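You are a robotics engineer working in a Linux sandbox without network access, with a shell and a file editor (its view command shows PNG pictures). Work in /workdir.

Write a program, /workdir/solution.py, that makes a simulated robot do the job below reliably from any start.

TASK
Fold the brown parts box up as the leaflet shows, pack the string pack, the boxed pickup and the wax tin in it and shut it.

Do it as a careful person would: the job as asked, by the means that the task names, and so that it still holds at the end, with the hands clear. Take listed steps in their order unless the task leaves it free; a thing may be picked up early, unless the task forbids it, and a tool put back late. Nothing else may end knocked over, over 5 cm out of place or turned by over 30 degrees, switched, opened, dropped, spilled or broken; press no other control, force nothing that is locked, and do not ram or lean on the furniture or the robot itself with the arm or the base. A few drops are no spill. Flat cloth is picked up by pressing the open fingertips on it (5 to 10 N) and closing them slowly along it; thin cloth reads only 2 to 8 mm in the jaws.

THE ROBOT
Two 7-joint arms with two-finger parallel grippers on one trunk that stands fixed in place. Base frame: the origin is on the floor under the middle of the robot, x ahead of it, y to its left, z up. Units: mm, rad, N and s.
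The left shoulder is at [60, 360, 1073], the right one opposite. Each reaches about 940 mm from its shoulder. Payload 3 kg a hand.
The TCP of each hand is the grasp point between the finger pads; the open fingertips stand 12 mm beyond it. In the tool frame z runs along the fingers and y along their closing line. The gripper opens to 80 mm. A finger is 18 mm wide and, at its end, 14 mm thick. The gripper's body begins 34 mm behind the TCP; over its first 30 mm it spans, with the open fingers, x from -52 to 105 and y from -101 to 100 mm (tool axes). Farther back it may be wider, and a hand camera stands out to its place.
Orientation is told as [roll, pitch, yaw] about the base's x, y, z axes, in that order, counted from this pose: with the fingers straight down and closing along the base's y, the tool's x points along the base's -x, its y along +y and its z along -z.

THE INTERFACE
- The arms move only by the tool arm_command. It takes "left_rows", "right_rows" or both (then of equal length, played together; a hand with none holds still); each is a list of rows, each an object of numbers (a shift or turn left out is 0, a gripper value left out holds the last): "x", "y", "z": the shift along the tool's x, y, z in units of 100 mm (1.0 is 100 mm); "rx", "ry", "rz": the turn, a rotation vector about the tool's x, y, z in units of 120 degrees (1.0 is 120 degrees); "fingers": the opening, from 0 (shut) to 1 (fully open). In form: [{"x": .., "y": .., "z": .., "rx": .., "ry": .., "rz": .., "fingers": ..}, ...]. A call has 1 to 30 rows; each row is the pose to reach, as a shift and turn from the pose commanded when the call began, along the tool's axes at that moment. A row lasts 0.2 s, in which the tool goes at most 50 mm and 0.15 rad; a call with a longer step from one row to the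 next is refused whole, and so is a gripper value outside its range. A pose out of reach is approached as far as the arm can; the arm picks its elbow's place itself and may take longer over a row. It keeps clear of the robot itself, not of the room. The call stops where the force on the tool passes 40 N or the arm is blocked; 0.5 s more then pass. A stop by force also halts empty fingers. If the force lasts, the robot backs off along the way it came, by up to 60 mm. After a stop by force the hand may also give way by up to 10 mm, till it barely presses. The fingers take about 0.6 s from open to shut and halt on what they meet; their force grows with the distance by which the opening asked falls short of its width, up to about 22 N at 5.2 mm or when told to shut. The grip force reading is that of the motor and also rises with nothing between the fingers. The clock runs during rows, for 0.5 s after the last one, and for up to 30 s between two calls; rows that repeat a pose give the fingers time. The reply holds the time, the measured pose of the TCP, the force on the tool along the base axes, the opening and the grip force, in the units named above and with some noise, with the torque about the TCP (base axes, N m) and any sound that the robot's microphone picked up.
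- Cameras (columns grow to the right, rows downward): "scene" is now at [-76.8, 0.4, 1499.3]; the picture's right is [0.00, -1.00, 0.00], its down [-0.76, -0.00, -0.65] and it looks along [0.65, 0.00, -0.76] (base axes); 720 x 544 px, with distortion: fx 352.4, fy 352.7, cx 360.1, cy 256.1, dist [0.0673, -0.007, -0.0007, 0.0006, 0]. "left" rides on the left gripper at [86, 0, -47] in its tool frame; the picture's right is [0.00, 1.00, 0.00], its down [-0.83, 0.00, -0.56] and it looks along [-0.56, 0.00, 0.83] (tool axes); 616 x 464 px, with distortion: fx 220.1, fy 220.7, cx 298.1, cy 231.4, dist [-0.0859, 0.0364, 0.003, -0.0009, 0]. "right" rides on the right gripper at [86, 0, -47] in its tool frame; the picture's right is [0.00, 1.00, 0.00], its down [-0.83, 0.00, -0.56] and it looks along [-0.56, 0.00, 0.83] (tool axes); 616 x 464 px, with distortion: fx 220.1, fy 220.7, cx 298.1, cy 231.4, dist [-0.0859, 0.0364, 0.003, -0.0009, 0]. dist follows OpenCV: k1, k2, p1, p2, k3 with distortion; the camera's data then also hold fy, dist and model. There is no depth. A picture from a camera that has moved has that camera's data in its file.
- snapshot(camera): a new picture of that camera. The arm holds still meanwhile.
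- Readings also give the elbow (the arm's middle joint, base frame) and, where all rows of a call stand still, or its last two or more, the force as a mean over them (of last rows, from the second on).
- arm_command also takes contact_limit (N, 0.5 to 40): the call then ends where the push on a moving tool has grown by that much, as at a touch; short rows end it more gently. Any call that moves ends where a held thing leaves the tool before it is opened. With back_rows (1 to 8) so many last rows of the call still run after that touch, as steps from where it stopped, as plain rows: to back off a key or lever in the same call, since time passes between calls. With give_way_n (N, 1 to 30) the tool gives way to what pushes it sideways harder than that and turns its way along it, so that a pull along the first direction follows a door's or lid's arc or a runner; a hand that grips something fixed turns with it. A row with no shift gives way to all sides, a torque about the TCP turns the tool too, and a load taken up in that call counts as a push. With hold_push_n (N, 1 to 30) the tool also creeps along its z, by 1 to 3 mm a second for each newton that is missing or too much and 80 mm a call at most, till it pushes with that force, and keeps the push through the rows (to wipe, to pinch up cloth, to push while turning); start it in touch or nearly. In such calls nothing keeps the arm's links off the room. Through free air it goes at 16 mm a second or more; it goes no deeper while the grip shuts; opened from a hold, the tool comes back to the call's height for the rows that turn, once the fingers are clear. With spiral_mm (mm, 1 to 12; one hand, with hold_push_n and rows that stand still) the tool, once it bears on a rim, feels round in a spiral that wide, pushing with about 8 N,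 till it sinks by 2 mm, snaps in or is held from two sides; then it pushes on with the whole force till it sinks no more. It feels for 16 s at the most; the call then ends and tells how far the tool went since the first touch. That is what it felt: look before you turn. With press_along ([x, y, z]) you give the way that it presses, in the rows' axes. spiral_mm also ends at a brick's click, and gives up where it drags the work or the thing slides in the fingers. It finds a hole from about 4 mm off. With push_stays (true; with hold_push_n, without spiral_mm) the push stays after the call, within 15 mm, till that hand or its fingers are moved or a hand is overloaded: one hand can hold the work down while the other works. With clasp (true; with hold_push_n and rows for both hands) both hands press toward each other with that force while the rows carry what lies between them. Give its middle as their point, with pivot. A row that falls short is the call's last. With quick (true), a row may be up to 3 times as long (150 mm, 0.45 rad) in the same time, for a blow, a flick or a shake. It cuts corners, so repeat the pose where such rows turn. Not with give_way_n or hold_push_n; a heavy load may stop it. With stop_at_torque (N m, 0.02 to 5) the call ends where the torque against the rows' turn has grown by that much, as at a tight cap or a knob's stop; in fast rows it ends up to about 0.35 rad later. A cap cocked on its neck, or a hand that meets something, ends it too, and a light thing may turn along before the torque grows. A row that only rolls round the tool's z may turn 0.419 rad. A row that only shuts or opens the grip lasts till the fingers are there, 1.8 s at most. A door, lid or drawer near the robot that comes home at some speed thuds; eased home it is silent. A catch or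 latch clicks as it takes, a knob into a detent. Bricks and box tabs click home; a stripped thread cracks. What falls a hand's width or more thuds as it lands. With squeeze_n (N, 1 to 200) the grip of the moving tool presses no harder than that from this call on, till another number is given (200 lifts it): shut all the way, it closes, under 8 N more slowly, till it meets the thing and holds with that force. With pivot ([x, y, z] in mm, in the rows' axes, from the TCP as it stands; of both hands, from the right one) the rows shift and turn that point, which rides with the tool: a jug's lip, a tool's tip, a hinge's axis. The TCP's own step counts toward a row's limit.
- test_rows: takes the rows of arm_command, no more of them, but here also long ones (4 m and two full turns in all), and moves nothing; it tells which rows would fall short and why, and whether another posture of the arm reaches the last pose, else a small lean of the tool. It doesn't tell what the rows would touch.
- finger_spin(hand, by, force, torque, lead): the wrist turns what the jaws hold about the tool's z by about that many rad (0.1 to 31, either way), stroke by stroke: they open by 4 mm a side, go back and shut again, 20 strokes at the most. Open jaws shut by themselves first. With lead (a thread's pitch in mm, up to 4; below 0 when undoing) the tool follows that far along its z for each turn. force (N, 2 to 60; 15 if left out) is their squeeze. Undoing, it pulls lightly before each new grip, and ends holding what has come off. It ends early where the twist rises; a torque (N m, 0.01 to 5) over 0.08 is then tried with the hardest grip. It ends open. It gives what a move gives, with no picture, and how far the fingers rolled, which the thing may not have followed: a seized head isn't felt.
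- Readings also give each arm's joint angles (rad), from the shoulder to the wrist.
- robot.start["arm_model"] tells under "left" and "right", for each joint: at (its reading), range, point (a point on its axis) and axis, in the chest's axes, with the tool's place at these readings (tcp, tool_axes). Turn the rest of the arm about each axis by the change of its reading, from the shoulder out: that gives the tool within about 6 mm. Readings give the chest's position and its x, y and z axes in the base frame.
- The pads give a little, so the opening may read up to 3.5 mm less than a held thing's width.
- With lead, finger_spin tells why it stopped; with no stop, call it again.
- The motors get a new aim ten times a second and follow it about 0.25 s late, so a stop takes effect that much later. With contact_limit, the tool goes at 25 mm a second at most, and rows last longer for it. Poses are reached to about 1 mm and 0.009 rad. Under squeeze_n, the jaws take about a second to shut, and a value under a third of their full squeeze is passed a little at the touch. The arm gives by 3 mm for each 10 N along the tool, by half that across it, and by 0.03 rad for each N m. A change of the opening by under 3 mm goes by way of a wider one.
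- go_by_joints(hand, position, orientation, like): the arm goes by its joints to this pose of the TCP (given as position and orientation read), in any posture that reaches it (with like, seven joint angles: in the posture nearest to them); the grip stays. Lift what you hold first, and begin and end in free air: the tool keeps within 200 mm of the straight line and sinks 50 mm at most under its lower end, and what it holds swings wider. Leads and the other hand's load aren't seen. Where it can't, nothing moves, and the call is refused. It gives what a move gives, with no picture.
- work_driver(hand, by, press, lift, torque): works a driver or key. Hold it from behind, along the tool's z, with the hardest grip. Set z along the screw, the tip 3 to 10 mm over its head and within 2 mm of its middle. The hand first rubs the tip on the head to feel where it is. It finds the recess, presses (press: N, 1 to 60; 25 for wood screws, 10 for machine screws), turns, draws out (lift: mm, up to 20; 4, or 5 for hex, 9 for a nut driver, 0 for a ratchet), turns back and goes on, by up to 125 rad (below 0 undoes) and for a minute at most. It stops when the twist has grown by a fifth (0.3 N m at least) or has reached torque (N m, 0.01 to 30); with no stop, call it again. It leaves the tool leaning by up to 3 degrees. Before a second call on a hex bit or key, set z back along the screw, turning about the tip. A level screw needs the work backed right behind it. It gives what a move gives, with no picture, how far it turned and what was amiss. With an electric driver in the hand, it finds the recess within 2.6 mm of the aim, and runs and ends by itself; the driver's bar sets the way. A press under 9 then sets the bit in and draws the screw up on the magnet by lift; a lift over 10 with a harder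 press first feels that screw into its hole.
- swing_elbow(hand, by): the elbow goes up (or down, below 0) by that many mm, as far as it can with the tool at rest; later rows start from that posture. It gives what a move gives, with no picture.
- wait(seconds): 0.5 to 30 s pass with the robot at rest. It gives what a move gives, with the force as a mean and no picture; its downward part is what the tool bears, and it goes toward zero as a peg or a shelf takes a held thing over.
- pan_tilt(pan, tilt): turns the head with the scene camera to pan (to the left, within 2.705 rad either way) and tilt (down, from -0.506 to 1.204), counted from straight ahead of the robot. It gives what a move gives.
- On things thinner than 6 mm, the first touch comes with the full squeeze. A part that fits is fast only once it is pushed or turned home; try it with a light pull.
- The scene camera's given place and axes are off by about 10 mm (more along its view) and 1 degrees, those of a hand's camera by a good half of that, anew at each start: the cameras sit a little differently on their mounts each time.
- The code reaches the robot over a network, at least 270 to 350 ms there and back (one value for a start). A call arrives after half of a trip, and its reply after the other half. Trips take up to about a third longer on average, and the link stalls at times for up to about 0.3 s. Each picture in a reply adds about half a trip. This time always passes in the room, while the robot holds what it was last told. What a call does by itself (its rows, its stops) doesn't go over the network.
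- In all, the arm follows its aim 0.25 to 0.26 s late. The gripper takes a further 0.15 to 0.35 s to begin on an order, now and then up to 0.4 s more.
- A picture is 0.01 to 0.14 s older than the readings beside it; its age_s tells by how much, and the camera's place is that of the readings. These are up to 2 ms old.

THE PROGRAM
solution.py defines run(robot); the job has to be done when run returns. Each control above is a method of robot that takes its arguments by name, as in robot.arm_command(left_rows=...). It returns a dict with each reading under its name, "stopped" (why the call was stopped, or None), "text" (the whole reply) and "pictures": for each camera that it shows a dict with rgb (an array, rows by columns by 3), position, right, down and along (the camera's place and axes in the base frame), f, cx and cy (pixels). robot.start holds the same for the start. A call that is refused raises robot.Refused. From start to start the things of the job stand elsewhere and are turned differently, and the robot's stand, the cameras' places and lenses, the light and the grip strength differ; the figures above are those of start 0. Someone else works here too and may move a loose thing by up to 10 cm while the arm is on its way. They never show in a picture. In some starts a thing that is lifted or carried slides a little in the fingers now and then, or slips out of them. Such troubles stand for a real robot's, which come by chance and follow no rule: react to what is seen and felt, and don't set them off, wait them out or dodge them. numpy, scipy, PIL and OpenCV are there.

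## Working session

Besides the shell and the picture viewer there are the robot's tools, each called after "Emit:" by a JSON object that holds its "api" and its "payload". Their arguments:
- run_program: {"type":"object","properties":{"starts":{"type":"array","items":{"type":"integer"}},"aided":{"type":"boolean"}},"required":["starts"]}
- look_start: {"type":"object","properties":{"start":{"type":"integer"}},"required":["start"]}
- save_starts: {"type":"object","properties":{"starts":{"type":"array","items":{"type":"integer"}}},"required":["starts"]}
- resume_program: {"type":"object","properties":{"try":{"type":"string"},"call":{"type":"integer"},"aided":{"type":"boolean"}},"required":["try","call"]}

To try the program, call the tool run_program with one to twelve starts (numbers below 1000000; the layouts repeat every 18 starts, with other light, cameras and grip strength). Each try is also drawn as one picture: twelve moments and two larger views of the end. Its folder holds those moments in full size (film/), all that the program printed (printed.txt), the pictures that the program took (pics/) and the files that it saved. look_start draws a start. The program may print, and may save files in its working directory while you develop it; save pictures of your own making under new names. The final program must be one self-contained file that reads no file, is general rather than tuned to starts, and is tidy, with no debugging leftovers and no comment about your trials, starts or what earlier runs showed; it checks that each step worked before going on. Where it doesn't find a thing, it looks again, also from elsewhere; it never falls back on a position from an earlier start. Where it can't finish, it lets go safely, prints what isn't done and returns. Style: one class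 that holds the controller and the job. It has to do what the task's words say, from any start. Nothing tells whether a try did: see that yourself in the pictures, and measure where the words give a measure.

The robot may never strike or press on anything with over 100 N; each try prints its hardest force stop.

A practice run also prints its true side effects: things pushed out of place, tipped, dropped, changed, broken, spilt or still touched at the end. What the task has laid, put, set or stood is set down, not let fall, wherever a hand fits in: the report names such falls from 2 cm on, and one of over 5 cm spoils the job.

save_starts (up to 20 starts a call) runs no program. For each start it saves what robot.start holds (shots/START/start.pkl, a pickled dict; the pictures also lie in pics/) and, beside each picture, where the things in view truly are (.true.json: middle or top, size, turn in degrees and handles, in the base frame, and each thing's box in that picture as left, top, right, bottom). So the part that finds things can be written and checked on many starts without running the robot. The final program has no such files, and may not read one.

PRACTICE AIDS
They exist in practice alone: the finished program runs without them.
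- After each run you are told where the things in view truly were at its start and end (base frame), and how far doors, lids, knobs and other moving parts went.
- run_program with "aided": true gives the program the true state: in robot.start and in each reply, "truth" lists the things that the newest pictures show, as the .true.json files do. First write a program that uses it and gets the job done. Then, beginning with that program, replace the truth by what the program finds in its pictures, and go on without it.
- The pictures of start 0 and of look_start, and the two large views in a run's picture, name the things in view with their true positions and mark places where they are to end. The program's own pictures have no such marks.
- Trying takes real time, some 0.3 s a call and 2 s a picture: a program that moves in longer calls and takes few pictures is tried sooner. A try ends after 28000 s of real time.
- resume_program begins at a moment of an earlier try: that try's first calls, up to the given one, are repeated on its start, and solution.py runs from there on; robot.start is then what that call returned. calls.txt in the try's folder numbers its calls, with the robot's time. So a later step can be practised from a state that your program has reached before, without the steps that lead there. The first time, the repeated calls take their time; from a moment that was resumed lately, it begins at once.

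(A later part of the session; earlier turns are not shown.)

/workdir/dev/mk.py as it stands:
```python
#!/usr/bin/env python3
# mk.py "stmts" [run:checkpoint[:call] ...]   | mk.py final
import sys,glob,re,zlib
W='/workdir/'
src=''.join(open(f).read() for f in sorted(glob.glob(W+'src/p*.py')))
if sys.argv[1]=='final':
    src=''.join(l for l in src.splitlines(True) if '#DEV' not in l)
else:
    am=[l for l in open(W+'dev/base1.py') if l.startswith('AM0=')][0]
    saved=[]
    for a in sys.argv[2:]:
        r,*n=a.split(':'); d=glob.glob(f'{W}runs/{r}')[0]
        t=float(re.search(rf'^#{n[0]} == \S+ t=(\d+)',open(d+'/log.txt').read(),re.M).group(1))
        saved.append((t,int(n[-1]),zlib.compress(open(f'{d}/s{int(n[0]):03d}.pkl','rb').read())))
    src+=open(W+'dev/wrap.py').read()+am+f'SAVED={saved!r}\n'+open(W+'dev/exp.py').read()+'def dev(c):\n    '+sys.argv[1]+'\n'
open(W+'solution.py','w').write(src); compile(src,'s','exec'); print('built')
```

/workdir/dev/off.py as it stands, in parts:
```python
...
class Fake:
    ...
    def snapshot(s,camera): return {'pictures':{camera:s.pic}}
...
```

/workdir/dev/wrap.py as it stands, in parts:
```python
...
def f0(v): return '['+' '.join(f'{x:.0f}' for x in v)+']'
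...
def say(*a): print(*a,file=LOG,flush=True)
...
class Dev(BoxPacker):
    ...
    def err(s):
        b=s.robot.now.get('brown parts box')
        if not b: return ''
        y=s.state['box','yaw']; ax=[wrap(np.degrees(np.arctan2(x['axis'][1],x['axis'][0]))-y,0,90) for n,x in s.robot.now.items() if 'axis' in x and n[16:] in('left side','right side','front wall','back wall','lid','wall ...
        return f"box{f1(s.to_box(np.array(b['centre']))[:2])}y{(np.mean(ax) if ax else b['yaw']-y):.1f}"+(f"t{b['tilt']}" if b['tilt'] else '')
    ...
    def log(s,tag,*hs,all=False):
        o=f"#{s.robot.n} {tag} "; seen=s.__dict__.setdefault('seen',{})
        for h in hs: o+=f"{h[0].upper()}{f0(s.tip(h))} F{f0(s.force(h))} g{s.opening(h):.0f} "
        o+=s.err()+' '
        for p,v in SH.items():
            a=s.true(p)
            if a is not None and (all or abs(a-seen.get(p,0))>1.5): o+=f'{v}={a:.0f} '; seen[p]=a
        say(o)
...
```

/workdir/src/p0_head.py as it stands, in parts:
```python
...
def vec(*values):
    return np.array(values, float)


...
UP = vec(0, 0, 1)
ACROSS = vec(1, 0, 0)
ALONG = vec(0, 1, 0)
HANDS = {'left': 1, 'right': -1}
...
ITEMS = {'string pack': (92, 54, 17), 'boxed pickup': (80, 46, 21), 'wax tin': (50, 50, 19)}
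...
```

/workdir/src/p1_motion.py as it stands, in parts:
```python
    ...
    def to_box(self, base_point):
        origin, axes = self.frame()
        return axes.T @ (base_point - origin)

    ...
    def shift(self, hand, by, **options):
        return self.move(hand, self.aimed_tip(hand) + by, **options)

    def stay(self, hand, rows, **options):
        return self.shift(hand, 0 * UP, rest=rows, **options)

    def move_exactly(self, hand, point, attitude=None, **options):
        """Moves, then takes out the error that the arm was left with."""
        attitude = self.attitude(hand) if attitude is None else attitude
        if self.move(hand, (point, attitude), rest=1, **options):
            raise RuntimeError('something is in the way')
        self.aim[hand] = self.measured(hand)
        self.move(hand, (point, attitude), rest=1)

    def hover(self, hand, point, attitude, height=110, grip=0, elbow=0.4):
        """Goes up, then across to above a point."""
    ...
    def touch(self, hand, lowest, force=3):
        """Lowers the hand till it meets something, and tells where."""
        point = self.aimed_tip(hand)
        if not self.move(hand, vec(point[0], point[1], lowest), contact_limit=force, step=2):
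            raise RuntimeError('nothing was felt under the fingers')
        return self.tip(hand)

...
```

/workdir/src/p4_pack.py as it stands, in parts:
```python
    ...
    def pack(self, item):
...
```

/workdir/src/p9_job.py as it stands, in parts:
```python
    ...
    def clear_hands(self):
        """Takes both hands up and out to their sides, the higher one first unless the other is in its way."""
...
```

Emit:
{"api": "run_program", "payload": {"starts": [1001,1004,1006,1007,45,29], "aided": true}}

```text
start 1001: the program ran to its end; ended at 1335 s after 641 calls; force stops 0; side effects: none; picture: runs/064_start1001/film.png
truly, at the start (base frame, mm): brown parts box middle [457.0, -107.0, 741.0], turned -11.0 degrees; string pack middle [637.0, 174.0, 748.0], turned 104.0 degrees; brown parts box inside top [458.0, -106.0, 743.0], turned -11.0 degrees; boxed pickup middle [709.0, -37.0, 750.0], turned 154.0 degrees; wax tin middle [678.0, -210.0, 749.0], turned -90.0 degrees; brown parts box right front ear middle [542.0, -224.0, 741.0], turned to -0.0 degrees (shut 90.0, open 0.0); brown parts box lid flap middle [511.0, 161.0, 741.0], turned to 0.0 degrees (shut 90.0, open 0.0); brown parts box lid middle [494.0, 76.0, 741.0], turned to -0.0 degrees (shut 90.0, open 0.0); brown parts box right side middle [561.0, -128.0, 741.0], turned to -0.0 degrees (shut 90.0, open 0.0); brown parts box left lid wing middle [401.0, 98.0, 741.0], turned to 0.0 degrees (shut 90.0, open 0.0); brown parts box right lid wing middle [588.0, 60.0, 741.0], turned to 0.0 degrees (shut 90.0, open 0.0); brown parts box inner wall middle [428.0, -256.0, 741.0], turned to -0.0 degrees (shut 90.0, open 0.0); brown parts box wall top middle [433.0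, -229.0, 741.0], turned to -0.0 degrees (shut 90.0, open 0.0); brown parts box front wall middle [438.0, -202.0, 741.0], turned to -0.0 degrees (shut 90.0, open 0.0); brown parts box back wall middle [476.0, -13.0, 741.0], turned to -0.0 degrees (shut 90.0, open 0.0); brown parts box left back ear middle [372.0, 7.0, 741.0], turned to 0.0 degrees (shut 90.0, open 0.0)
truly, at the end (base frame, mm): brown parts box inside top [466.0, 23.0, 743.0], turned 10.0 degrees; pin block middle [718.0, 515.0, 749.0], turned -90.0 degrees; brown parts box back wall middle [454.0, 93.0, 766.0], turned to 87.5 degrees (shut 90.0, open 0.0); brown parts box wall top middle [478.0, -47.0, 791.0], turned to 90.3 degrees (shut 90.0, open 0.0); brown parts box front wall middle [479.0, -50.0, 766.0], turned to 89.4 degrees (shut 90.0, open 0.0); brown parts box inner wall middle [477.0, -43.0, 766.0], turned to 88.9 degrees (shut 90.0, open 0.0); brown parts box lid middle [465.0, 28.0, 788.0], turned to 94.3 degrees (shut 90.0, open 0.0); brown parts box right side middle [547.0, 35.0, 766.0], turned to 89.5 degrees (shut 90.0, open 0.0); brown parts box left lid wing middle [390.0, 12.0, 770.0], turned to 90.6 degrees (shut 90.0, open 0.0); brown parts box left side middle [386.0, 7.0, 766.0], turned to 89.5 degrees (shut 90.0, open 0.0)
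truly, parts that move: brown parts box right front ear turns from 90 (shut) to 0 (open) degrees: -0 at the start, -9.3 to 142.5 on the way, 89.6 at the end; brown parts box lid flap turns from 90 (shut) to 0 (open) degrees: 0 at the start, 0 to 104.6 on the way, 85.4 at the end; brown parts box lid turns from 90 (shut) to 0 (open) degrees: -0 at the start, -0.6 to 94.3 on the way, 94.3 at the end; brown parts box right side turns from 90 (shut) to 0 (open) degrees: -0 at the start, -0 to 139.2 on the way, 89.5 at the end; brown parts box left lid wing turns from 90 (shut) to 0 (open) degrees: 0 at the start, 0 to 164.3 on the way, 90.6 at the end; brown parts box right lid wing turns from 90 (shut) to 0 (open) degrees: 0 at the start, 0 to 166.9 on the way, 91.8 at the end; brown parts box inner wall turns from 90 (shut) to 0 (open) degrees: -0 at the start, -0 to 122.5 on the way, 88.9 at the end; brown parts box wall top turns from 90 (shut) to 0 (open) degrees: -0 at the start, -0.2 to 91.6 on the way, 90.3 at the end

start 1004: the program ran to its end; ended at 1345 s after 645 calls; force stops 0; side effects: none; picture: runs/064_start1004/film.png
truly, at the start (base frame, mm): brown parts box middle [563.0, -55.0, 741.0], turned 21.0 degrees; string pack middle [769.0, 192.0, 748.0], turned -88.0 degrees; brown parts box inside top [562.0, -54.0, 743.0], turned 21.0 degrees; boxed pickup middle [716.0, 343.0, 750.0], turned 22.0 degrees; wax tin middle [756.0, 33.0, 749.0], turned 110.0 degrees; brown parts box lid flap middle [462.0, 199.0, 741.0], turned to 0.0 degrees (shut 90.0, open 0.0); brown parts box right lid wing middle [582.0, 157.0, 741.0], turned to 0.0 degrees (shut 90.0, open 0.0); brown parts box right front ear middle [697.0, -107.0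, 741.0], turned to -0.0 degrees (shut 90.0, open 0.0); brown parts box front wall middle [598.0, -145.0, 741.0], turned to -0.0 degrees (shut 90.0, open 0.0); brown parts box wall top middle [608.0, -171.0, 741.0], turned to -0.0 degrees (shut 90.0, open 0.0); brown parts box inner wall middle [618.0, -196.0, 741.0], turned to 0.0 degrees (shut 90.0, open 0.0); brown parts box right side middle [661.0, -16.0, 741.0], turned to -0.0 degrees (shut 90.0, open 0.0); brown parts box lid middle [494.0, 119.0, 741.0], turned to 0.0 degrees (shut 90.0, open 0.0); brown parts box left front ear middle [500.0, -185.0, 741.0], turned to -0.0 degrees (shut 90.0, open 0.0); brown parts box left side middle [464.0, -94.0, 741.0], turned to -0.0 degrees (shut 90.0, open 0.0); brown parts box right back ear middle [626.0, 73.0, 741.0], turned to 0.0 degrees (shut 90.0, open 0.0)
truly, at the end (base frame, mm): brown parts box middle [559.0, 17.0, 741.0], turned 11.0 degrees; brown parts box inside top [558.0, 19.0, 743.0], turned 11.0 degrees; brown parts box back wall middle [545.0, 89.0, 766.0], turned to 87.5 degrees (shut 90.0, open 0.0); brown parts box wall top middle [571.0, -50.0, 791.0], turned to 89.7 degrees (shut 90.0, open 0.0); brown parts box front wall middle [572.0, -53.0, 766.0], turned to 89.4 degrees (shut 90.0, open 0.0); brown parts box inner wall middle [571.0, -46.0, 766.0], turned to 89.5 degrees (shut 90.0, open 0.0); brown parts box lid middle [557.0, 24.0, 789.0], turned to 93.5 degrees (shut 90.0, open 0.0); brown parts box left lid wing middle [483.0, 7.0, 771.0], turned to 91.4 degrees (shut 90.0, open 0.0); brown parts box left side middle [478.0, 2.0, 766.0], turned to 89.4 degrees (shut 90.0, open 0.0)
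truly, parts that move: brown parts box lid flap turns from 90 (shut) to 0 (open) degrees: 0 at the start, 0 to 104.2 on the way, 86.2 at the end; brown parts box right lid wing turns from 90 (shut) to 0 (open) degrees: 0 at the start, 0 to 167.1 on the way, 91.8 at the end; brown parts box right front ear turns from 90 (shut) to 0 (open) degrees: -0 at the start, -9.8 to 141.4 on the way, 89.6 at the end; brown parts box front wall turns from 90 (shut) to 0 (open) degrees: -0 at the start, -0.2 to 90.6 on the way, 89.4 at the end; brown parts box wall top turns from 90 (shut) to 0 (open) degrees: -0 at the start, -0.2 to 91.4 on the way, 89.7 at the end; brown parts box inner wall turns from 90 (shut) to 0 (open) degrees: 0 at the start, 0 to 123.6 on the way, 89.5 at the end; brown parts box right side turns from 90 (shut) to 0 (open) degrees: -0 at the start, -0 to 139.5 on the way, 89.4 at the end; brown parts box lid turns from 90 (shut) to 0 (open) degrees: 0 at the start, -0.6 to 93.5 on the way, 93.5 at the end
pack wax tin: the wax tin is not between the fingers

start 1006: the program ran to its end; ended at 1354 s after 643 calls; force stops 0; side effects: none; picture: runs/064_start1006/film.png
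truly, at the start (base frame, mm): brown parts box middle [569.0, 88.0, 741.0], turned 12.0 degrees; string pack middle [779.0, 165.0, 748.0], turned 140.0 degrees; brown parts box inside top [568.0, 90.0, 743.0], turned 12.0 degrees; boxed pickup middle [754.0, -140.0, 750.0], turned -78.0 degrees; wax tin middle [842.0, -53.0, 749.0], turned 150.0 degrees; brown parts box left front ear middle [485.0, -29.0, 741.0], turned to -0.0 degrees (shut 90.0, open 0.0); brown parts box inner wall middle [600.0, -60.0, 741.0], turned to 0.0 degrees (shut 90.0, open 0.0); brown parts box wall top middle [594.0, -34.0, 741.0], turned to -0.0 degrees (shut 90.0, open 0.0); brown parts box front wall middle [588.0, -6.0, 741.0], turned to -0.0 degrees (shut 90.0, open 0.0); brown parts box left lid wing middle [436.0, 255.0, 741.0], turned to 0.0 degrees (shut 90.0, open 0.0); brown parts box lid middle [531.0, 271.0, 741.0], turned to 0.0 degrees (shut 90.0, open 0.0); brown parts box lid flap middle [513.0, 356.0, 741.0], turned to 0.0 degrees (shut 90.0, open 0.0); brown parts box back wall middle [549.0, 182.0, 741.0], turned to -0.0 degrees (shut 90.0, open 0.0); brown parts box left back ear middle [445.0, 160.0, 741.0], turned to 0.0 degrees (shut 90.0, open 0.0); brown parts box right lid wing middle [623.0, 294.0, 741.0], turned to 0.0 degrees (shut 90.0, open 0.0); brown parts box left side middle [465.0, 66.0, 741.0], turned to 0.0 degrees (shut 90.0, open 0.0)
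truly, at the end (base frame, mm): brown parts box inside top [598.0, 28.0, 743.0], turned 7.0 degrees; brown parts box back wall middle [589.0, 99.0, 766.0], turned to 87.6 degrees (shut 90.0, open 0.0); brown parts box wall top middle [607.0, -41.0, 791.0], turned to 89.4 degrees (shut 90.0, open 0.0); brown parts box left lid wing middle [522.0, 22.0, 769.0], turned to 91.0 degrees (shut 90.0, open 0.0); brown parts box lid middle [597.0, 34.0, 787.0], turned to 95.0 degrees (shut 90.0, open 0.0); brown parts box left side middle [517.0, 16.0, 766.0], turned to 89.7 degrees (shut 90.0, open 0.0); brown parts box front wall middle [607.0, -45.0, 766.0], turned to 89.4 degrees (shut 90.0, open 0.0); brown parts box inner wall middle [607.0, -38.0, 766.0], turned to 89.8 degrees (shut 90.0, open 0.0)
truly, parts that move: brown parts box left front ear turns from 90 (shut) to 0 (open) degrees: -0 at the start, -10.4 to 145.3 on the way, 89.6 at the end; brown parts box inner wall turns from 90 (shut) to 0 (open) degrees: 0 at the start, 0 to 124.8 on the way, 89.8 at the end; brown parts box wall top turns from 90 (shut) to 0 (open) degrees: -0 at the start, -0.2 to 91.2 on the way, 89.4 at the end; brown parts box front wall turns from 90 (shut) to 0 (open) degrees: -0 at the start, -0.2 to 93.8 on the way, 89.4 at the end; brown parts box left lid wing turns from 90 (shut) to 0 (open) degrees: 0 at the start, 0 to 165.9 on the way, 91 at the end; brown parts box lid turns from 90 (shut) to 0 (open) degrees: 0 at the start, -0.6 to 95 on the way, 95 at the end; brown parts box lid flap turns from 90 (shut) to 0 (open) degrees: 0 at the start, 0 to 104.5 on the way, 84.7 at the end; brown parts box back wall turns from 90 (shut) to 0 (open) degrees: -0 at the start, -0.8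 to 90.6 on the way, 87.6 at the end

start 1007: the program ran to its end; ended at 1312 s after 633 calls; force stops 0; side effects: none; picture: runs/064_start1007/film.png
truly, at the start (base frame, mm): brown parts box middle [482.0, 0.0, 741.0], turned 13.0 degrees; string pack middle [689.0, 166.0, 748.0], turned -60.0 degrees; brown parts box inside top [481.0, 2.0, 743.0], turned 13.0 degrees; boxed pickup middle [734.0, 19.0, 750.0], turned -88.0 degrees; wax tin middle [728.0, -135.0, 749.0], turned -3.0 degrees; brown parts box inner wall middle [516.0, -148.0, 741.0], turned to 0.0 degrees (shut 90.0, open 0.0); brown parts box wall top middle [510.0, -121.0, 741.0], turned to -0.0 degrees (shut 90.0, open 0.0); brown parts box right lid wing middle [531.0, 207.0, 741.0], turned to 0.0 degrees (shut 90.0, open 0.0); brown parts box right back ear middle [563.0, 117.0, 741.0], turned to 0.0 degrees (shut 90.0, open 0.0); brown parts box right front ear middle [607.0, -71.0, 741.0], turned to -0.0 degrees (shut 90.0, open 0.0); brown parts box front wall middle [504.0, -94.0, 741.0], turned to -0.0 degrees (shut 90.0, open 0.0); brown parts box lid middle [439.0, 182.0, 741.0], turned to 0.0 degrees (shut 90.0, open 0.0); brown parts box back wall middle [460.0, 94.0, 741.0], turned to -0.0 degrees (shut 90.0, open 0.0); brown parts box right side middle [585.0, 24.0, 741.0], turned to -0.0 degrees (shut 90.0, open 0.0); brown parts box left front ear middle [401.0, -119.0, 741.0], turned to -0.0 degrees (shut 90.0, open 0.0); brown parts box lid flap middle [419.0, 266.0, 741.0], turned to 0.0 degrees (shut 90.0, open 0.0)
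truly, at the end (base frame, mm): brown parts box inside top [508.0, 23.0, 743.0], turned 10.0 degrees; brown parts box back wall middle [495.0, 93.0, 766.0], turned to 87.5 degrees (shut 90.0, open 0.0); pin block middle [768.0, 465.0, 749.0], turned -90.0 degrees; brown parts box wall top middle [520.0, -46.0, 791.0], turned to 90.0 degrees (shut 90.0, open 0.0); brown parts box front wall middle [521.0, -50.0, 766.0], turned to 89.4 degrees (shut 90.0, open 0.0); brown parts box inner wall middle [520.0, -43.0, 766.0], turned to 89.1 degrees (shut 90.0, open 0.0); brown parts box lid middle [507.0, 28.0, 788.0], turned to 94.2 degrees (shut 90.0, open 0.0); brown parts box left lid wing middle [432.0, 12.0, 770.0], turned to 91.3 degrees (shut 90.0, open 0.0); brown parts box right side middle [588.0, 36.0, 766.0], turned to 89.5 degrees (shut 90.0, open 0.0); brown parts box left side middle [428.0, 6.0, 766.0], turned to 89.5 degrees (shut 90.0, open 0.0)
truly, parts that move: brown parts box inner wall turns from 90 (shut) to 0 (open) degrees: 0 at the start, 0 to 124.8 on the way, 89.1 at the end; brown parts box wall top turns from 90 (shut) to 0 (open) degrees: -0 at the start, -0.2 to 91.5 on the way, 90 at the end; brown parts box right lid wing turns from 90 (shut) to 0 (open) degrees: 0 at the start, 0 to 166.2 on the way, 91.8 at the end; brown parts box right back ear turns from 90 (shut) to 0 (open) degrees: 0 at the start, -10.8 to 165.9 on the way, 89.4 at the end; brown parts box right front ear turns from 90 (shut) to 0 (open) degrees: -0 at the start, -10.8 to 143.9 on the way, 89.6 at the end; brown parts box front wall turns from 90 (shut) to 0 (open) degrees: -0 at the start, -0.2 to 93 on the way, 89.4 at the end; brown parts box lid turns from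 90 (shut) to 0 (open) degrees: 0 at the start, -0.7 to 94.2 on the way, 94.2 at the end; brown parts box back wall turns from 90 (shut) to 0 (open) degrees: -0 at the start, -1.2 to 90.5 on the way, 87.5 at the end

start 45: the program ran to its end; ended at 1395 s after 659 calls; force stops 0; side effects: none; picture: runs/064_start45/film.png
truly, at the start (base frame, mm): brown parts box middle [648.0, -4.0, 741.0], turned -6.0 degrees; string pack middle [860.0, 61.0, 748.0], turned -9.0 degrees; brown parts box inside top [648.0, -3.0, 743.0], turned -6.0 degrees; boxed pickup middle [864.0, -64.0, 750.0], turned -66.0 degrees; wax tin middle [747.0, -253.0, 749.0], turned -30.0 degrees; brown parts box left lid wing middle [574.0, 195.0, 741.0], turned to 0.0 degrees (shut 90.0, open 0.0); brown parts box left back ear middle [553.0, 103.0, 741.0], turned to 0.0 degrees (shut 90.0, open 0.0); brown parts box lid middle [669.0, 182.0, 741.0], turned to -0.0 degrees (shut 90.0, open 0.0); brown parts box back wall middle [659.0, 91.0, 741.0], turned to -0.0 degrees (shut 90.0, open 0.0); brown parts box inner wall middle [631.0, -155.0, 741.0], turned to 0.0 degrees (shut 90.0, open 0.0); brown parts box left front ear middle [532.0, -89.0, 741.0], turned to -0.0 degrees (shut 90.0, open 0.0); brown parts box left side middle [542.0, 8.0, 741.0], turned to -0.0 degrees (shut 90.0, open 0.0); brown parts box wall top middle [634.0, -128.0, 741.0], turned to -0.0 degrees (shut 90.0, open 0.0); brown parts box lid flap middle [679.0, 268.0, 741.0], turned to 0.0 degrees (shut 90.0, open 0.0); brown parts box front wall middle [637.0, -100.0, 741.0], turned to -0.0 degrees (shut 90.0, open 0.0); brown parts box right lid wing middle [764.0, 174.0, 741.0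], turned to 0.0 degrees (shut 90.0, open 0.0)
truly, at the end (base frame, mm): brown parts box back wall middle [607.0, 92.0, 766.0], turned to 87.5 degrees (shut 90.0, open 0.0); brown parts box wall top middle [626.0, -47.0, 791.0], turned to 89.8 degrees (shut 90.0, open 0.0); brown parts box front wall middle [627.0, -51.0, 766.0], turned to 89.4 degrees (shut 90.0, open 0.0); brown parts box left lid wing middle [540.0, 14.0, 771.0], turned to 91.3 degrees (shut 90.0, open 0.0); brown parts box lid middle [616.0, 28.0, 790.0], turned to 93.1 degrees (shut 90.0, open 0.0); brown parts box inner wall middle [626.0, -44.0, 766.0], turned to 89.3 degrees (shut 90.0, open 0.0); brown parts box left side middle [536.0, 9.0, 766.0], turned to 89.3 degrees (shut 90.0, open 0.0)
truly, parts that move: brown parts box left lid wing turns from 90 (shut) to 0 (open) degrees: 0 at the start, -0.1 to 164.6 on the way, 91.3 at the end; brown parts box left back ear turns from 90 (shut) to 0 (open) degrees: 0 at the start, -9 to 167.4 on the way, 89.4 at the end; brown parts box lid turns from 90 (shut) to 0 (open) degrees: -0 at the start, -0.7 to 93.1 on the way, 93.1 at the end; brown parts box back wall turns from 90 (shut) to 0 (open) degrees: -0 at the start, -0.8 to 90.5 on the way, 87.5 at the end; brown parts box inner wall turns from 90 (shut) to 0 (open) degrees: 0 at the start, 0 to 124.2 on the way, 89.3 at the end; brown parts box left front ear turns from 90 (shut) to 0 (open) degrees: -0 at the start, -9 to 142.5 on the way, 89.6 at the end; brown parts box left side turns from 90 (shut) to 0 (open) degrees: -0 at the start, -0 to 139.1 on the way, 89.3 at the end; brown parts box wall top turns from 90 (shut) to 0 (open) degrees: -0 at the start, -0.2 to 91.3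 on the way, 89.8 at the end

start 29: the program ran to its end; ended at 1381 s after 665 calls; force stops 0; side effects: none; picture: runs/064_start29/film.png
truly, at the start (base frame, mm): brown parts box middle [457.0, -107.0, 741.0], turned -11.0 degrees; string pack middle [637.0, 174.0, 748.0], turned 104.0 degrees; brown parts box inside top [458.0, -106.0, 743.0], turned -11.0 degrees; boxed pickup middle [709.0, -37.0, 750.0], turned 154.0 degrees; wax tin middle [678.0, -210.0, 749.0], turned -90.0 degrees; brown parts box right front ear middle [542.0, -224.0, 741.0], turned to -0.0 degrees (shut 90.0, open 0.0); brown parts box lid flap middle [511.0, 161.0, 741.0], turned to 0.0 degrees (shut 90.0, open 0.0); brown parts box right side middle [562.0, -128.0, 741.0], turned to -0.0 degrees (shut 90.0, open 0.0); brown parts box wall top middle [433.0, -229.0, 741.0], turned to -0.0 degrees (shut 90.0, open 0.0); brown parts box front wall middle [439.0, -202.0, 741.0], turned to -0.0 degrees (shut 90.0, open 0.0); brown parts box inner wall middle [428.0, -256.0, 741.0], turned to -0.0 degrees (shut 90.0, open 0.0); brown parts box lid middle [494.0, 76.0, 741.0], turned to -0.0 degrees (shut 90.0, open 0.0); brown parts box right lid wing middle [588.0, 61.0, 741.0], turned to 0.0 degrees (shut 90.0, open 0.0); brown parts box left lid wing middle [401.0, 98.0, 741.0], turned to 0.0 degrees (shut 90.0, open 0.0); brown parts box right back ear middle [580.0, -34.0, 741.0], turned to 0.0 degrees (shut 90.0, open 0.0); brown parts box left front ear middle [334.0, -182.0, 741.0], turned to -0.0 degrees (shut 90.0, open 0.0)
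truly, at the end (base frame, mm): brown parts box inside top [470.0, 18.0, 743.0], turned 11.0 degrees; pin block middle [718.0, 515.0, 749.0], turned -90.0 degrees; brown parts box back wall middle [457.0, 87.0, 766.0], turned to 87.5 degrees (shut 90.0, open 0.0); brown parts box wall top middle [483.0, -51.0, 791.0], turned to 89.9 degrees (shut 90.0, open 0.0); brown parts box front wall middle [484.0, -54.0, 766.0], turned to 89.4 degrees (shut 90.0, open 0.0); brown parts box inner wall middle [482.0, -47.0, 766.0], turned to 89.3 degrees (shut 90.0, open 0.0); brown parts box lid middle [469.0, 23.0, 788.0], turned to 94.4 degrees (shut 90.0, open 0.0); brown parts box right side middle [551.0, 31.0, 766.0], turned to 89.6 degrees (shut 90.0, open 0.0); brown parts box left lid wing middle [394.0, 6.0, 770.0], turned to 91.1 degrees (shut 90.0, open 0.0); brown parts box left side middle [390.0, 1.0, 766.0], turned to 89.6 degrees (shut 90.0, open 0.0)
truly, parts that move: brown parts box right front ear turns from 90 (shut) to 0 (open) degrees: -0 at the start, -8.9 to 143.8 on the way, 89.6 at the end; brown parts box lid flap turns from 90 (shut) to 0 (open) degrees: 0 at the start, 0 to 103 on the way, 85.2 at the end; brown parts box right side turns from 90 (shut) to 0 (open) degrees: -0 at the start, -0 to 139.1 on the way, 89.6 at the end; brown parts box wall top turns from 90 (shut) to 0 (open) degrees: -0 at the start, -0.2 to 91.2 on the way, 89.9 at the end; brown parts box front wall turns from 90 (shut) to 0 (open) degrees: -0 at the start, -0.2 to 91.3 on the way, 89.4 at the end; brown parts box inner wall turns from 90 (shut) to 0 (open) degrees: -0 at the start, -0 to 124.7 on the way, 89.3 at the end; brown parts box lid turns from 90 (shut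) to 0 (open) degrees: -0 at the start, -0.7 to 94.4 on the way, 94.4 at the end; brown parts box right lid wing turns from 90 (shut) to 0 (open) degrees: 0 at the start, 0 to 164.6 on the way, 90.6 at the end
pack wax tin: the wax tin is not between the fingers
```

```bash
cd /workdir; cp -r src dev/src064; for s in 1004 29; do sed -n '/== pack_boxed/,/== pack_wax/p' runs/064_start$s/log.txt | grep -vE 'look |==' | cut -c1-135 | head -12; done; for d in runs/064*; do echo $(basename $d) $(grep -oE '== \S+ t=\S+ real=\S+ J=\S+ l5:\S+ r5:\S+' $d/log.txt | awk '{split($6,a,/[:\/]/);split($7,b,/[:\/]/);j=substr($5,3)+0; if(a[2]^2>2||b[2]^2>2||a[3]<-0.25||b[3]<-0.25||j<0.1) print $2,$5,$6,$7" |"}'); done
```

```text
#546 spot wax tin 0.85 1.00 true[194 -33 -0] err[0.8 1.7 -0.5] box[-0.4 0.3]y0.2 
#546 grip wax tin left [193.  -35.2   6. ] [-31.4   0.    0. ] True box[-0.4 0.3]y0.2 
#551 spot wax tin 0.86 0.80 true[194 -33 -0] err[0.5 0.1 -0.5] box[-0.4 0.3]y0.2 
#553 spot wax tin 0.87 0.74 true[194 -33 -0] err[-0.2 0.2 -0.5] box[-0.4 0.3]y0.2 
#557 gripped 48.5 [-30.6   0.    0. ] L[194 -34 5] F[0 -0 -1] g48 box[-0.4 0.3]y0.2 
   !#558 stopped in row 13 (left hand): the held thing left the tool; the commanded pose is now the measured one
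#559 carried [33, 33, 33, 33, 69, 69, 69, 69, 69, 69, 69] L[30 -22 67] F[1 0 -1] g0 box[-0.4 0.3]y0.2 
TROUBLE RuntimeError('the wax tin is not between the fingers') ['pack_wax_tin:1392', 'pack:1375', 'fetch:1351', 'put_in:1287', 'carry:1
#559 at L[30 -22 67] F[1 0 -1] g0 R[-190 -399 194] F[0 -0 -0] g0 box[-0.4 0.3]y0.2 Ns=89 Fs=89 FFe=90 NBe=92 FBe=91 F=89 T=90 I=89 B=34
#570 spot wax tin 0.38 0.45 true[126 -18 -0] err[1.8 2.0 -0.5] box[-0.3 1.5]y0.5 
#570 grip wax tin left [124.5 -20.2   9. ] [-30.9   0.    0. ] True box[-0.3 1.5]y0.5 
#575 spot wax tin 0.82 0.62 true[126 -18 -0] err[0.9 0.8 -0.5] box[-0.3 1.5]y0.5 
#562 spot wax tin 0.82 1.00 true[154 -271 -0] err[-2.3 1.2 -0.4] box[-1.3 -1.5]y0.1 
#562 grip wax tin right [ 156.4 -271.9    6. ] [7.9 0.  0. ] True box[-1.3 -1.5]y0.1 
#567 spot wax tin 0.84 0.65 true[154 -271 -0] err[0.4 -0.3 -0.4] box[-1.3 -1.5]y0.1 
#569 spot wax tin 0.85 0.51 true[154 -271 -0] err[-2.4 -0.6 -0.4] box[-1.3 -1.5]y0.1 
#573 gripped 48.7 [8.5 0.  0. ] R[157 -270 5] F[1 -0 1] g49 box[-1.3 -1.5]y0.1 
   !#574 stopped in row 14 (right hand): the held thing left the tool; the commanded pose is now the measured one
#575 carried [33, 33, 33, 33, 33, 33, 33, 33, 33, 33, 69, 69, 69, 69, 69, 69, 69] R[28 -21 69] F[0 -1 0] g0 box[-1.3 -1.5]y0.1 
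TROUBLE RuntimeError('the wax tin is not between the fingers') ['pack_wax_tin:1392', 'pack:1375', 'fetch:1351', 'put_in:1287', 'carry:1
#575 at L[57 374 200] F[-0 0 0] g0 R[28 -21 69] F[0 -1 0] g0 box[-1.3 -1.5]y0.1 Ns=89 Fs=89 FFe=90 NBe=91 FBe=88 F=89 T=90 I=89 B=34 Fw
#587 spot wax tin 0.83 1.00 true[114 -170 -0] err[-1.5 0.4 -0.4] box[-1.0 0.8]y0.5 
#587 grip wax tin right [ 115.6 -170.2    6. ] [-11.7   0.    0. ] True box[-1.0 0.8]y0.5 
#592 spot wax tin 0.85 0.68 true[114 -170 -0] err[0.3 -0.7 -0.4] box[-1.0 0.8]y0.5 
064_start1001 raise_back_wall J=0.01l2 l5:0.5/-0.08 r5:0.2/0.71 | shut J=0.26l4 l5:1.8/0.27 r5:1.0/0.26 |
064_start1004 raise_back_wall J=0.01l2 l5:0.6/0.10 r5:0.2/0.71 | shut J=0.32l4 l5:1.7/0.44 r5:0.8/0.46 |
064_start1006 raise_back_wall J=0.01l2 l5:-0.5/0.21 r5:0.1/0.69 |
064_start1007 raise_back_wall J=0.01l2 l5:0.6/-0.00 r5:0.2/0.71 | shut J=0.31l4 l5:1.7/0.31 r5:0.8/0.33 |
064_start29 raise_back_wall J=0.01l2 l5:0.6/-0.09 r5:0.2/0.71 | shut J=0.23l4 l5:1.8/0.26 r5:0.9/0.29 |
064_start45 raise_back_wall J=0.01l2 l5:-0.5/0.25 r5:0.1/0.70 | pack_string_pack J=0.03l7 l5:-0.7/0.22 r5:0.2/0.70 |
```

```bash
cd /workdir; cat >> dev/exp.py <<'E'
def where(c,item,tag=''):
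    c.robot.snapshot(camera='scene'); x=c.robot.now.get(item)
    if not x:
        for h in HANDS:
            c.robot.snapshot(camera=h); x=x or c.robot.now.get(item)
    if not x: say('WHERE',tag,item,'unseen'); return None
    p=c.to_box(np.array(x['centre'])); say('WHERE',tag,item,f0(p),'tilt',x['tilt'],'yaw',round(x['yaw']-c.state['box','yaw']),c.err()); return p
def dropper(c,plan):
    """dev test of the recovery: opens the fingers when the carry into the box passes a given distance outside the wall"""
    orig=c.move; put=c.put_in
    def put_in(hand,item):
        def move(h,*w,**k):
            c.__dict__.pop('move')
            if plan.get(item):
                d=plan[item].pop(0); i=next((i for i,x in enumerate(w) if max(x[0][0]-81.5,-x[0][1]-68)<d),len(w)-1)
                a,b=[max(x[0][0]-81.5,-x[0][1]-68) for x in (w[max(i-1,0)],w[i])]; f=(a-d)/max(a-b,1e-6)
                orig(h,*w[:i],(w[i-1][0]+(w[i][0]-w[i-1][0])*f,w[i][1]),**k); c.stay(h,6,grip=78); c.shift(h,40*UP); c.stay(h,5,grip=0); where(c,item,f'drop{d}')
                return
            return orig(h,*w,**k)
        c.move=move
        try: return put(hand,item)
        finally: c.__dict__.pop('move',None)
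    Dev.put_in=lambda s,h,i:put_in(h,i)
def expD(c,ds):
    dropper(c,{i:[d] for i,d in zip(ITEMS,ds)})
    for item in ITEMS:
        try: c.pack(item)
        except RuntimeError as e: pass
        c.clear_hands(); p=where(c,item,'rest')
        if p is None: continue
        h='right'; way=ACROSS*(1 if p[0]>81.5 else -1) if p[0]-81.5>-p[1]-68 else -ALONG*(1 if p[1]<-68 else -1)
        c.hover(h,p+4*way,(90 if way[0] else 0,*(3*way[:2]))); c.move_exactly(h,vec(*(p+4*way)[:2],70)); c.touch(h,5); c.log('touch',h)
        c.shift(h,35*way,step=2.5,hold_push_n=4,press_along=-UP); c.log('dragged',h); c.clear_hands(); where(c,item,'dragged')
E
N=$(grep -oE '^#[0-9]+ == set_tray_down' runs/064_start1007/log.txt | grep -oE '[0-9]+'); echo $N; dev/mk.py "expD(c,(-12,12,-8))" 064_start1007:$N
```

```text
483
built
```

Emit:
{"api": "resume_program", "payload": {"try": "064_start1007", "call": 483, "aided": true}}

```text
start 1007: the program ran to its end; ended at 1141 s after 54 calls; force stops 1, the hardest at 40 N; side effects: order pickup is still touched; order strings was dropped, not set down; string pack was let fall 5 cm into its place; picture: runs/065_start1007/film.png
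truly, at the start (base frame, mm): brown parts box middle [482.0, 0.0, 741.0], turned 13.0 degrees; string pack middle [689.0, 166.0, 748.0], turned -60.0 degrees; brown parts box inside top [481.0, 2.0, 743.0], turned 13.0 degrees; boxed pickup middle [734.0, 19.0, 750.0], turned -88.0 degrees; wax tin middle [728.0, -135.0, 749.0], turned -3.0 degrees; brown parts box inner wall middle [516.0, -148.0, 741.0], turned to 0.0 degrees (shut 90.0, open 0.0); brown parts box wall top middle [510.0, -121.0, 741.0], turned to -0.0 degrees (shut 90.0, open 0.0); brown parts box right lid wing middle [531.0, 207.0, 741.0], turned to 0.0 degrees (shut 90.0, open 0.0); brown parts box right back ear middle [563.0, 117.0, 741.0], turned to 0.0 degrees (shut 90.0, open 0.0); brown parts box right front ear middle [607.0, -71.0, 741.0], turned to -0.0 degrees (shut 90.0, open 0.0); brown parts box front wall middle [504.0, -94.0, 741.0], turned to -0.0 degrees (shut 90.0, open 0.0); brown parts box lid middle [439.0, 182.0, 741.0], turned to 0.0 degrees (shut 90.0, open 0.0); brown parts box back wall middle [460.0, 94.0, 741.0], turned to -0.0 degrees (shut 90.0, open 0.0); brown parts box right side middle [585.0, 24.0, 741.0], turned to -0.0 degrees (shut 90.0, open 0.0); brown parts box left front ear middle [401.0, -119.0, 741.0], turned to -0.0 degrees (shut 90.0, open 0.0); brown parts box lid flap middle [419.0, 266.0, 741.0], turned to 0.0 degrees (shut 90.0, open 0.0)
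truly, at the end (base frame, mm): brown parts box middle [505.0, 50.0, 741.0], turned 12.0 degrees; string pack middle [518.0, 51.0, 751.0], turned -72.0 degrees; brown parts box inside top [504.0, 52.0, 743.0], turned 12.0 degrees; boxed pickup middle [630.0, 22.0, 780.0], turned 172.0 degrees; wax tin middle [728.0, -135.0, 749.0], turned -3.0 degrees; brown parts box right side middle [585.0, 67.0, 766.0], turned to 89.3 degrees (shut 90.0, open 0.0); brown parts box wall top middle [519.0, -17.0, 791.0], turned to 90.3 degrees (shut 90.0, open 0.0); brown parts box inner wall middle [518.0, -13.0, 766.0], turned to 88.9 degrees (shut 90.0, open 0.0); brown parts box front wall middle [520.0, -20.0, 766.0], turned to 89.4 degrees (shut 90.0, open 0.0); brown parts box right back ear middle [543.0, 128.0, 766.0], turned to 90.3 degrees (shut 90.0, open 0.0); brown parts box lid flap middle [456.0, 276.0, 855.0], turned to 50.0 degrees (shut 90.0, open 0.0); brown parts box back wall middle [485.0, 140.0, 754.0], turned to 31.4 degrees (shut 90.0, open 0.0); brown parts box right lid wing middle [545.0, 226.0, 818.0], turned to 92.3 degrees (shut 90.0, open 0.0); brown parts box left side middle [425.0, 33.0, 766.0], turned to 89.3 degrees (shut 90.0, open 0.0); brown parts box left back ear middle [437.0, 105.0, 766.0], turned to 90.7 degrees (shut 90.0, open 0.0); brown parts box lid middle [469.0, 217.0, 801.0], turned to -0.8 degrees (shut 90.0, open 0.0)
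truly, parts that move: brown parts box inner wall turns from 90 (shut) to 0 (open) degrees: 0 at the start, 0 to 124.8 on the way, 88.9 at the end; brown parts box wall top turns from 90 (shut) to 0 (open) degrees: -0 at the start, -0.2 to 91.5 on the way, 90.3 at the end; brown parts box right lid wing turns from 90 (shut) to 0 (open) degrees: 0 at the start, 0 to 166.2 on the way, 92.3 at the end; brown parts box right back ear turns from 90 (shut) to 0 (open) degrees: 0 at the start, -10.8 to 165.9 on the way, 90.3 at the end; brown parts box right front ear turns from 90 (shut) to 0 (open) degrees: -0 at the start, -10.8 to 143.9 on the way, 89.6 at the end; brown parts box front wall turns from 90 (shut) to 0 (open) degrees: -0 at the start, -0.2 to 93 on the way, 89.4 at the end; brown parts box lid turns from 90 (shut) to 0 (open) degrees: 0 at the start, -0.8 to 0.3 on the way, -0.8 at the end; brown parts box back wall turns from 90 (shut) to 0 (open) degrees: -0 at the start, -1.2 to 84.8 on the way, 31.4 at the end
STOP stopped in row 2 (right hand): the force on the tool passed its limit at 40 N (the readings are from after the stop); the commanded pose is now the measured one
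```

```bash
cd /workdir; d=$(ls -d runs/* | tail -1); echo $d; grep -E 'WHERE|touch|dragged|EXC|TROUBLE' $d/log.txt | cut -c1-150
```

```text
runs/065_start1007
WHERE drop-12 string pack [15 -5 11] tilt 180 yaw -84 box[0.5 -1.6]y0.4
WHERE rest string pack [15 -5 11] tilt 180 yaw -84 box[0.5 -1.6]y0.4
#508 touch R[15 0 21] F[0 0 -0] g0 box[1.5 -1.8]y0.4 
#509 dragged R[14 36 21] F[0 -1 4] g0 box[2.4 17.4]y0.4 
WHERE dragged string pack [16 16 11] tilt 180 yaw -84 box[2.4 17.4]y0.4
WHERE drop12 boxed pickup [121 -35 40] tilt 90 yaw -21 box[2.4 17.4]y0.4
WHERE rest boxed pickup [121 -35 40] tilt 90 yaw -21 box[2.4 17.4]y0.4
EXC RuntimeError('stopped in row 2 (right hand): the force on the tool passed its limit at 40 N (the readings are from after the stop); the commanded 
```

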